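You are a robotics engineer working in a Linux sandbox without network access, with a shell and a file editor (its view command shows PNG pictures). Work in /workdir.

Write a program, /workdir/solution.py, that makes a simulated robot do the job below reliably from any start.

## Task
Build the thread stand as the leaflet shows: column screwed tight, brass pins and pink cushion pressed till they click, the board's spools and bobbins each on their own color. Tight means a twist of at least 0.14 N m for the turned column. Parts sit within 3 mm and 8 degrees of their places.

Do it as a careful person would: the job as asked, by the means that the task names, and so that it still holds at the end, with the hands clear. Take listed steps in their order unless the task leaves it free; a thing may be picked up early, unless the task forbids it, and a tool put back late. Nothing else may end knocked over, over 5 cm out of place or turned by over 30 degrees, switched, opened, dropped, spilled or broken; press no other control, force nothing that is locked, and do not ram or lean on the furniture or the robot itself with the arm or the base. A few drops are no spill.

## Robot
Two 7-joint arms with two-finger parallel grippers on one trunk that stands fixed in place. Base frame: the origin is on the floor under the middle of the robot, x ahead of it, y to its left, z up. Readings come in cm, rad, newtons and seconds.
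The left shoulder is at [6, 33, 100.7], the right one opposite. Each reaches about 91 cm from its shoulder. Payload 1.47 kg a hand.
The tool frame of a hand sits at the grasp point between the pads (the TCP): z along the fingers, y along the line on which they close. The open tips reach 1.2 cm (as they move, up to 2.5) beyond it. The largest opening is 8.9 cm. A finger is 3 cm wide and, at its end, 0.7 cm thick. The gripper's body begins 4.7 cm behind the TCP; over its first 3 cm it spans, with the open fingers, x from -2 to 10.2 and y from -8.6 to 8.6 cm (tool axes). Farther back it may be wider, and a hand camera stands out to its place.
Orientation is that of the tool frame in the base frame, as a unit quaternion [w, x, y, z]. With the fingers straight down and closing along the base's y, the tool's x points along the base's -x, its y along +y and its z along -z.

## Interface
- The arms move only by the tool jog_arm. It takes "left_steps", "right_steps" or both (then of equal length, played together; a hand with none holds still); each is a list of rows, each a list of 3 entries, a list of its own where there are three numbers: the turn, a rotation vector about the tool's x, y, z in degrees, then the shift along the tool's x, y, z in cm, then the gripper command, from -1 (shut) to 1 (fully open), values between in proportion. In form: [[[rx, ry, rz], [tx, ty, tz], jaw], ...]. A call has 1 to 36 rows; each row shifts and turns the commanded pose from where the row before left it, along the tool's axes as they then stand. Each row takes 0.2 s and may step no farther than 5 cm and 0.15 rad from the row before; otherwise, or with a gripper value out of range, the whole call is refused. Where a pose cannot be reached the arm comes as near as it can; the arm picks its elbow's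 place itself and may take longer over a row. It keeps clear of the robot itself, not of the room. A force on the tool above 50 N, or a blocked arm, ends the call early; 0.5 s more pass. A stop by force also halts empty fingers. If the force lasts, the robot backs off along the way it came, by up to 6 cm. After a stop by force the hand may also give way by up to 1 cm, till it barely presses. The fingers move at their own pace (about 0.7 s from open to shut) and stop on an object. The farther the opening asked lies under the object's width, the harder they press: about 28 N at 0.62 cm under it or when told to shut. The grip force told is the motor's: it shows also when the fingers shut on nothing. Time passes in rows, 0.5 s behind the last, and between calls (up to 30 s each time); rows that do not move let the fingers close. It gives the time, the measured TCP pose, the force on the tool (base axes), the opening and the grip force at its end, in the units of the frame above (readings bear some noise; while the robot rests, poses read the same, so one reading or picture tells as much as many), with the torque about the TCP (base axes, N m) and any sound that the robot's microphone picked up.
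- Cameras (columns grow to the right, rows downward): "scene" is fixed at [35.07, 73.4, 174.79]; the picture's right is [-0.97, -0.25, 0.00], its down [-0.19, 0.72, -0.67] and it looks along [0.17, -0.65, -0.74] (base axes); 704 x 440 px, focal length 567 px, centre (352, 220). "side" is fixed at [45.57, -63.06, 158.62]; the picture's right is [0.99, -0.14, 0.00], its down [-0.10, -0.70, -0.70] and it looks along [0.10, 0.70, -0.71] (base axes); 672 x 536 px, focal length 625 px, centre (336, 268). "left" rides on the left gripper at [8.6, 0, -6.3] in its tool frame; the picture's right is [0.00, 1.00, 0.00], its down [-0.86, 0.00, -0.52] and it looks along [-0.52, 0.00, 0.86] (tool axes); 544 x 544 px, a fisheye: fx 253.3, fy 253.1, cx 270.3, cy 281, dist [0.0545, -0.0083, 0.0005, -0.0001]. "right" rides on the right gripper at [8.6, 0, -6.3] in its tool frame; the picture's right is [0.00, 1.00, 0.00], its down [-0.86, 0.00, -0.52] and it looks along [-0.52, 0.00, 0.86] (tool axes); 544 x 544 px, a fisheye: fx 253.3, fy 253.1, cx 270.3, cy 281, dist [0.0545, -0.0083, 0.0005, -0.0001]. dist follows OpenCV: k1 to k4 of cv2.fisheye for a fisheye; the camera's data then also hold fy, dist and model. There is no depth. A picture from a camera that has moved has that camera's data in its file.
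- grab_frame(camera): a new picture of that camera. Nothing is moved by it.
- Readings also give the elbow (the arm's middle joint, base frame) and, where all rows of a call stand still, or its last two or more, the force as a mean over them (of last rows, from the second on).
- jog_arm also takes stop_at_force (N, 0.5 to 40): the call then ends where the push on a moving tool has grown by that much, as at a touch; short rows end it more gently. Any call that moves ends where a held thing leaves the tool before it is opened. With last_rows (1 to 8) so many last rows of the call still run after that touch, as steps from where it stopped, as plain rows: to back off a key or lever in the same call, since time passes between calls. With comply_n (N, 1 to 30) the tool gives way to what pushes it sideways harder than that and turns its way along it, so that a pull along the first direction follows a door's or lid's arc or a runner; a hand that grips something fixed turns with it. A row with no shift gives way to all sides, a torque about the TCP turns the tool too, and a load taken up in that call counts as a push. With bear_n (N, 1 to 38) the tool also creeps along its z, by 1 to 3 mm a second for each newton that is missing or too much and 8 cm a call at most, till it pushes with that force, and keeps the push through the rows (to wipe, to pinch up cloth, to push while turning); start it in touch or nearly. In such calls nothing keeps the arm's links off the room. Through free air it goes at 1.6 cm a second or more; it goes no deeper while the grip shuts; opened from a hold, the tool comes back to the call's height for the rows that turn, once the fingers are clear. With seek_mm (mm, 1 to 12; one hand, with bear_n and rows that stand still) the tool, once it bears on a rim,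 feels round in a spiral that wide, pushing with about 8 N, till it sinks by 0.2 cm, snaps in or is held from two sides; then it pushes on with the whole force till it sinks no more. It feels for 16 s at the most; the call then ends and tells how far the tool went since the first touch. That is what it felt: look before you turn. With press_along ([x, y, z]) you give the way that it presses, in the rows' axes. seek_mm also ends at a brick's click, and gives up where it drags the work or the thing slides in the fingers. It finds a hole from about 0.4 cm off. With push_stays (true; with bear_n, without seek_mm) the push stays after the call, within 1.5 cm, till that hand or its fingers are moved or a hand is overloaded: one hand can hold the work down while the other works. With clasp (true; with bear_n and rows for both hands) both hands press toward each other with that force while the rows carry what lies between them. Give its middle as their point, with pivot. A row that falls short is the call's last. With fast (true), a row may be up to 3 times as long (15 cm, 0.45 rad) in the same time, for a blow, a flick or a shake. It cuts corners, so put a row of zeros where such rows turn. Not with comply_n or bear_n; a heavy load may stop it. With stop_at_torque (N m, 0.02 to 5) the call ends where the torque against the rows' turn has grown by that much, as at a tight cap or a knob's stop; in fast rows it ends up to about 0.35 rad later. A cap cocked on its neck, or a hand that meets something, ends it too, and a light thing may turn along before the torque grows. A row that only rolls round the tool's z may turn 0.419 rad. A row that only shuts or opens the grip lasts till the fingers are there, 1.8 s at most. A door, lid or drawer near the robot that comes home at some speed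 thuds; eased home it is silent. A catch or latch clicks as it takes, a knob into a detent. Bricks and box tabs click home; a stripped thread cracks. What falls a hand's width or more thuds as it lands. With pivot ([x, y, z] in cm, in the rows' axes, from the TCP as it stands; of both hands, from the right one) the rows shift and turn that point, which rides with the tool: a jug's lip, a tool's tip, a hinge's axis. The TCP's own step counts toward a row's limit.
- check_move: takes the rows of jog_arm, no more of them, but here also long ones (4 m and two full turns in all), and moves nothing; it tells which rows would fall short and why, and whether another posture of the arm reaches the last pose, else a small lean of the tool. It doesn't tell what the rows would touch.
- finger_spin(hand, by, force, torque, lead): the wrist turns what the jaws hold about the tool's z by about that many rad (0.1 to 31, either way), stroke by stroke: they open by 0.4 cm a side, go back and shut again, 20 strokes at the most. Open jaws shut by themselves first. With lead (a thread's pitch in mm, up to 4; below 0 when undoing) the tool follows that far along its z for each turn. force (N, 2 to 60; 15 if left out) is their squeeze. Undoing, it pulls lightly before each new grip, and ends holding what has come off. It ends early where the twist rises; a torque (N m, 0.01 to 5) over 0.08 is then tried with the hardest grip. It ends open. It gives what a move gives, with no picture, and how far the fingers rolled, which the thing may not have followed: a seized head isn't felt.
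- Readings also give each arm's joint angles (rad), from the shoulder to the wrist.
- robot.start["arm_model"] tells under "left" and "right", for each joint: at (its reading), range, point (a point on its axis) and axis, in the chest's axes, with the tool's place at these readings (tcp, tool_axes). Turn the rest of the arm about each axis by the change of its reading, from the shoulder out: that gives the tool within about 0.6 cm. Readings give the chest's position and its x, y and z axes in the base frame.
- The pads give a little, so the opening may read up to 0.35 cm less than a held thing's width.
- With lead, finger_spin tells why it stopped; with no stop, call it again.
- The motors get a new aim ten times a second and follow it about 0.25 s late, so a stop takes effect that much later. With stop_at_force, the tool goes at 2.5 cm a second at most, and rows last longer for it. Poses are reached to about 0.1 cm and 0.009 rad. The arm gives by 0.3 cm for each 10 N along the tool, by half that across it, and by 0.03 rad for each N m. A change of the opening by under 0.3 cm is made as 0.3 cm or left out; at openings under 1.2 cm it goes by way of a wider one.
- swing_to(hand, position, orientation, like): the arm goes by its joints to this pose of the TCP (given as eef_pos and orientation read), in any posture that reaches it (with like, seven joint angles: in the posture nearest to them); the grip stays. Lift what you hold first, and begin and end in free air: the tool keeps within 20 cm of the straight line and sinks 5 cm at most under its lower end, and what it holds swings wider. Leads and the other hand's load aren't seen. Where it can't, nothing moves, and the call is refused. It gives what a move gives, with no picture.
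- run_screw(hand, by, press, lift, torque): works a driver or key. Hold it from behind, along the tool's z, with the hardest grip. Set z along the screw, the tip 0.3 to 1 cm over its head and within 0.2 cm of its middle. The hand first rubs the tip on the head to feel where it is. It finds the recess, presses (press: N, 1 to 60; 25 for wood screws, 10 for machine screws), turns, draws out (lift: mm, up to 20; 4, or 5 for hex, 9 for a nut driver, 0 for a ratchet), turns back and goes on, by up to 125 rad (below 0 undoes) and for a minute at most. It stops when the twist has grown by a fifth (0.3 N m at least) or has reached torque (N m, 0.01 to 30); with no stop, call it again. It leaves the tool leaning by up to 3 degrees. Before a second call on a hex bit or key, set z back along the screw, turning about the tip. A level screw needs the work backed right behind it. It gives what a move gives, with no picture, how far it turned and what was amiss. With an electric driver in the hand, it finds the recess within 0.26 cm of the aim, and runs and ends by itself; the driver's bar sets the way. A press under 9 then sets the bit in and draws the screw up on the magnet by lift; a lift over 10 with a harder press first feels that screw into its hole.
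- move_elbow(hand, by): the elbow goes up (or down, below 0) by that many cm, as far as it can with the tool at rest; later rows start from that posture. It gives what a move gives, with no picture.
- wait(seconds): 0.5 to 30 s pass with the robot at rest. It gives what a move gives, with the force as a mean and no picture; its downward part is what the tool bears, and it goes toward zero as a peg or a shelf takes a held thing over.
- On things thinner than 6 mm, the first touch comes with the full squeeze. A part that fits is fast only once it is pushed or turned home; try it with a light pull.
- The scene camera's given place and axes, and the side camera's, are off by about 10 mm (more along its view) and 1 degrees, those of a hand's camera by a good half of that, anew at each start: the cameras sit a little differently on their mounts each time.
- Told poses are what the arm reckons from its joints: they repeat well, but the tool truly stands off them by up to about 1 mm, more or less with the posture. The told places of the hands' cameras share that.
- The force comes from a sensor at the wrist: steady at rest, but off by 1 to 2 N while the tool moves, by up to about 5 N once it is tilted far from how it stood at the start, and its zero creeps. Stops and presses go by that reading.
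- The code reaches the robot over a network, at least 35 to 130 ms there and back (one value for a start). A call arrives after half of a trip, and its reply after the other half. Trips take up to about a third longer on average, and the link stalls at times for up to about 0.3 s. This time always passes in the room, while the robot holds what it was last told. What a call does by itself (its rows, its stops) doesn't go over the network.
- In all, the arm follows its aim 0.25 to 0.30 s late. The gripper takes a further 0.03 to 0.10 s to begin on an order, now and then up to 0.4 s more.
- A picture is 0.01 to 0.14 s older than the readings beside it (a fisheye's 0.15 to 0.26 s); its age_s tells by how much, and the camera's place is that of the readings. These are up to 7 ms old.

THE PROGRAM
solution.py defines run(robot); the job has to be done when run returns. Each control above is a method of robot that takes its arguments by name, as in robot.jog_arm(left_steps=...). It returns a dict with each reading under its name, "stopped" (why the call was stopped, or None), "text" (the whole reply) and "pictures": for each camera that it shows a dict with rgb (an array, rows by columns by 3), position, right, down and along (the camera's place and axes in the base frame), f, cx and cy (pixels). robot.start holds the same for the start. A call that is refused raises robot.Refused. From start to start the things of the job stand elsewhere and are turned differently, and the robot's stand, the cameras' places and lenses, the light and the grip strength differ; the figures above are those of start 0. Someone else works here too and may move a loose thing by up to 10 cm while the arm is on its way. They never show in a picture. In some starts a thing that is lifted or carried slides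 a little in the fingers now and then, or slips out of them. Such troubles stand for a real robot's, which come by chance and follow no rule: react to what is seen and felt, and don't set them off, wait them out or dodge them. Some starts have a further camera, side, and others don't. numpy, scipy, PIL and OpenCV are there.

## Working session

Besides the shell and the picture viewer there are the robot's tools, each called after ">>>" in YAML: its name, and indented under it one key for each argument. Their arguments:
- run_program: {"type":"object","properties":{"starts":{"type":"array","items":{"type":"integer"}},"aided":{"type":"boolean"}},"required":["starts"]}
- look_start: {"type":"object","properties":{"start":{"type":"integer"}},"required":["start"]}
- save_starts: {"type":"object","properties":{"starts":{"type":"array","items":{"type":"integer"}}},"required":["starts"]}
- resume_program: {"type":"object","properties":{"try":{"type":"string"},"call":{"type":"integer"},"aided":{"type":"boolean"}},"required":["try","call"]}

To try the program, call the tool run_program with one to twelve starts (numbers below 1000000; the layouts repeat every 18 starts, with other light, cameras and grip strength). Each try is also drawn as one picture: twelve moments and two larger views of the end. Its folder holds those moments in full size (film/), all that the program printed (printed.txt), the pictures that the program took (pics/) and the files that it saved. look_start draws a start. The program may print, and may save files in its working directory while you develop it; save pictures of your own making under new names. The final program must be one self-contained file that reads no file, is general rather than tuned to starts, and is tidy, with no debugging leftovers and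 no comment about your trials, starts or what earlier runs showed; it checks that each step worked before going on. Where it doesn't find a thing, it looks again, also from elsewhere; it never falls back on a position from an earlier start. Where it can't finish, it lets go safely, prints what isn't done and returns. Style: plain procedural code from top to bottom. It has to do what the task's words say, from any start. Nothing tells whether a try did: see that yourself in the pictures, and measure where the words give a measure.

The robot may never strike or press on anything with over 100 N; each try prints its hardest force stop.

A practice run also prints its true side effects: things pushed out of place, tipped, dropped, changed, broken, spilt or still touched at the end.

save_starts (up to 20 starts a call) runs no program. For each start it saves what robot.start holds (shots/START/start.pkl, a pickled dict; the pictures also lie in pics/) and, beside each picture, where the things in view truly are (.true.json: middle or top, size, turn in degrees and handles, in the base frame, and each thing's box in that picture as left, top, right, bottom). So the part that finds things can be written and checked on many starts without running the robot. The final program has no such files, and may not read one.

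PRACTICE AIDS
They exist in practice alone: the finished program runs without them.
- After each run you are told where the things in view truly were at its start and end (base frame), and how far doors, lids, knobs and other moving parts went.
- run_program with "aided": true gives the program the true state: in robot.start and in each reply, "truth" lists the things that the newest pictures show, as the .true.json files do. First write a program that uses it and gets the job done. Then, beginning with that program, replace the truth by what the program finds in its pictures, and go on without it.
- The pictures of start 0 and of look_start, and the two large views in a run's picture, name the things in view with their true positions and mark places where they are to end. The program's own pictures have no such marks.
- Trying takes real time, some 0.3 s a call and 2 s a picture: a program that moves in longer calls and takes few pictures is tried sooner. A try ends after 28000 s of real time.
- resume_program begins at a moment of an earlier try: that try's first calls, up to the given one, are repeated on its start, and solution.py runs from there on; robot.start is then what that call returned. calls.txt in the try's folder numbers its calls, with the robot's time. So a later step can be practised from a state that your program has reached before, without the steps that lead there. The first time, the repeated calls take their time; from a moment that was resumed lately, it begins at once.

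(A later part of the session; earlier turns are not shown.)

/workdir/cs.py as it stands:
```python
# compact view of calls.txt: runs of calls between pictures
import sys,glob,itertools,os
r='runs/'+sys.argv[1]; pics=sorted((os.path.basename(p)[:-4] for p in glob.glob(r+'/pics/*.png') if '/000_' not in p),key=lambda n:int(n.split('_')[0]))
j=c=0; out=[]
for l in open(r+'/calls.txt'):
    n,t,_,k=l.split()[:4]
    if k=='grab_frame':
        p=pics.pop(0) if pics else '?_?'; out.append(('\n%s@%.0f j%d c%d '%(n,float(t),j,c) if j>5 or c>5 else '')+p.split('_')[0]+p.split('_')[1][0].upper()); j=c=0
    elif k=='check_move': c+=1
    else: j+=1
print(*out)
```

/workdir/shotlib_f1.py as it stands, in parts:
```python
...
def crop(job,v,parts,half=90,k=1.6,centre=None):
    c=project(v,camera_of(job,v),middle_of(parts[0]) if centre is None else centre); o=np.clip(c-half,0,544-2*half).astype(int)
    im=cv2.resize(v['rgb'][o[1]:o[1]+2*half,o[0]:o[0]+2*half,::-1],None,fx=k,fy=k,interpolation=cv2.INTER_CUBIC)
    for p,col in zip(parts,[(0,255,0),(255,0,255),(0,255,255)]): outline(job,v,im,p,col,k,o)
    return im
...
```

View /workdir/v/extra.png

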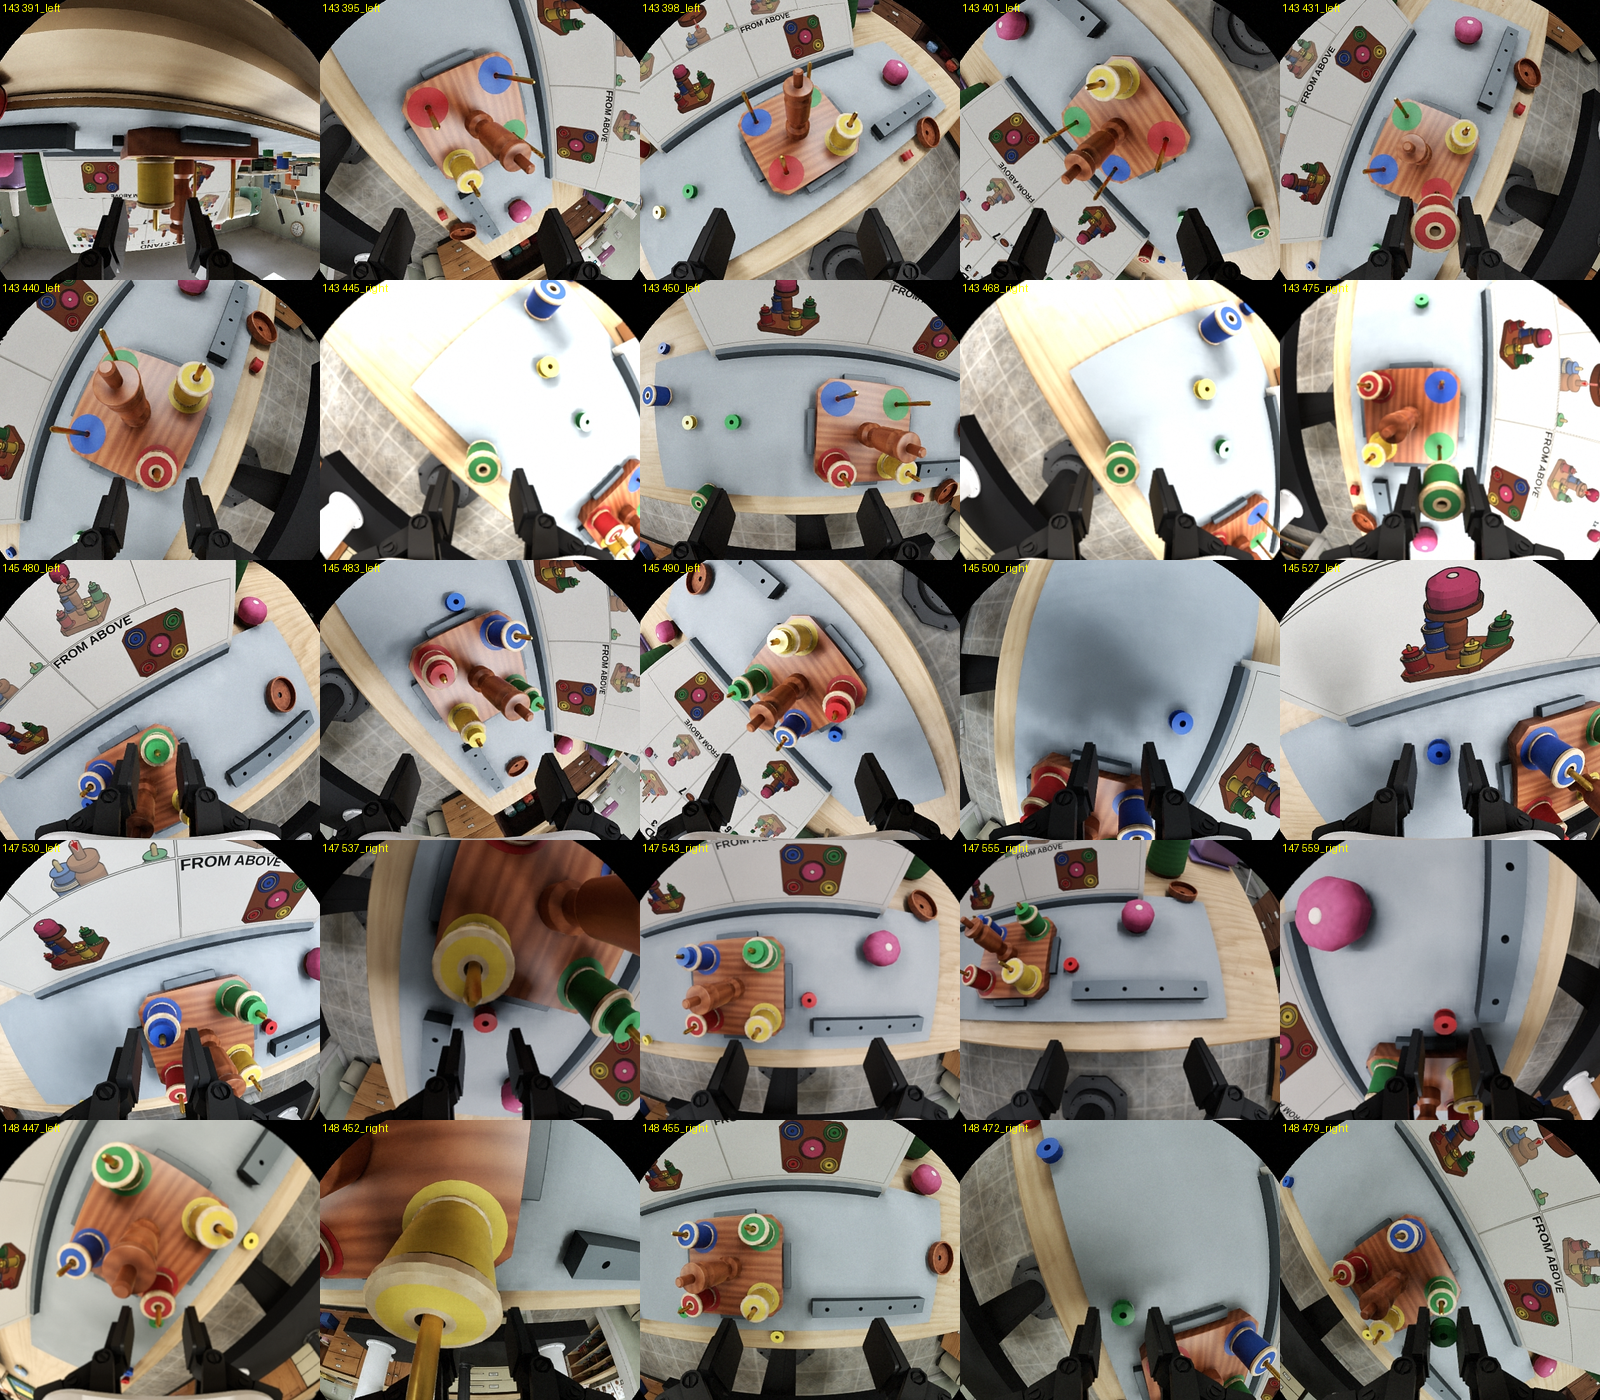

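```bash
cd /workdir && python cs.py 048_start156 | grep -B2 "458R"; ls runs/048_start158/film | tail -3; python - <<'E'
from PIL import Image
import glob
P=sorted(glob.glob('runs/048_start156/pics/*.png'),key=lambda p:int(p.split('/')[-1].split('_')[0]))
i=[k for k,p in enumerate(P) if '458_right' in p][0]
L=[P[i-1],P[i],P[i+1],P[i+2]]; print(L)
im=Image.new('RGB',(1600,800))
for k,p in enumerate(L): im.paste(Image.open(p).convert('RGB').resize((400,400)),(400*k,0))
im.paste(Image.open('runs/048_start158/film.png').convert('RGB').crop((0,600,1280,1000)),(160,400))
im.save('v/last.png')
E
cmp solution.py final4.py && cmp solution.py runs/048_start159/solution.py && echo "solution.py is the tested file"; grep -n "open(\|truth\|pickle" solution.py
```

```text
372@716 j7 c0 419L 422L 428L 
389@750 j7 c0 437L 442R 449R 
409@788 j7 c0 458R 463L 466L 469L 472L 475L 478L 482L 489L 
09_855s.png
10_1000s.png
11_1126s.png
['runs/048_start156/pics/449_right.png', 'runs/048_start156/pics/458_right.png', 'runs/048_start156/pics/463_left.png', 'runs/048_start156/pics/466_left.png']
solution.py is the tested file
```

View /workdir/v/last.png

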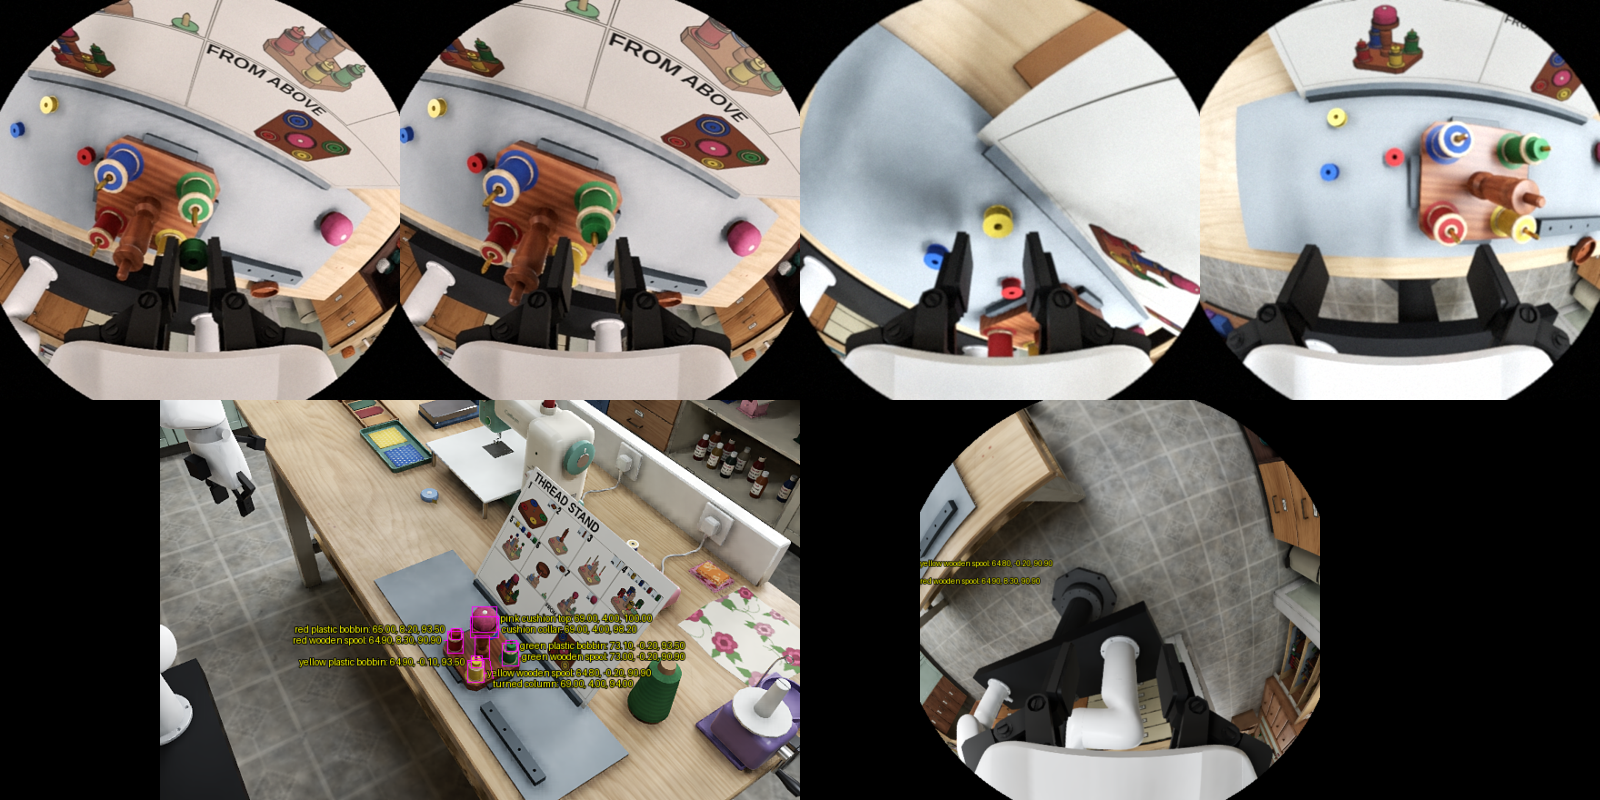

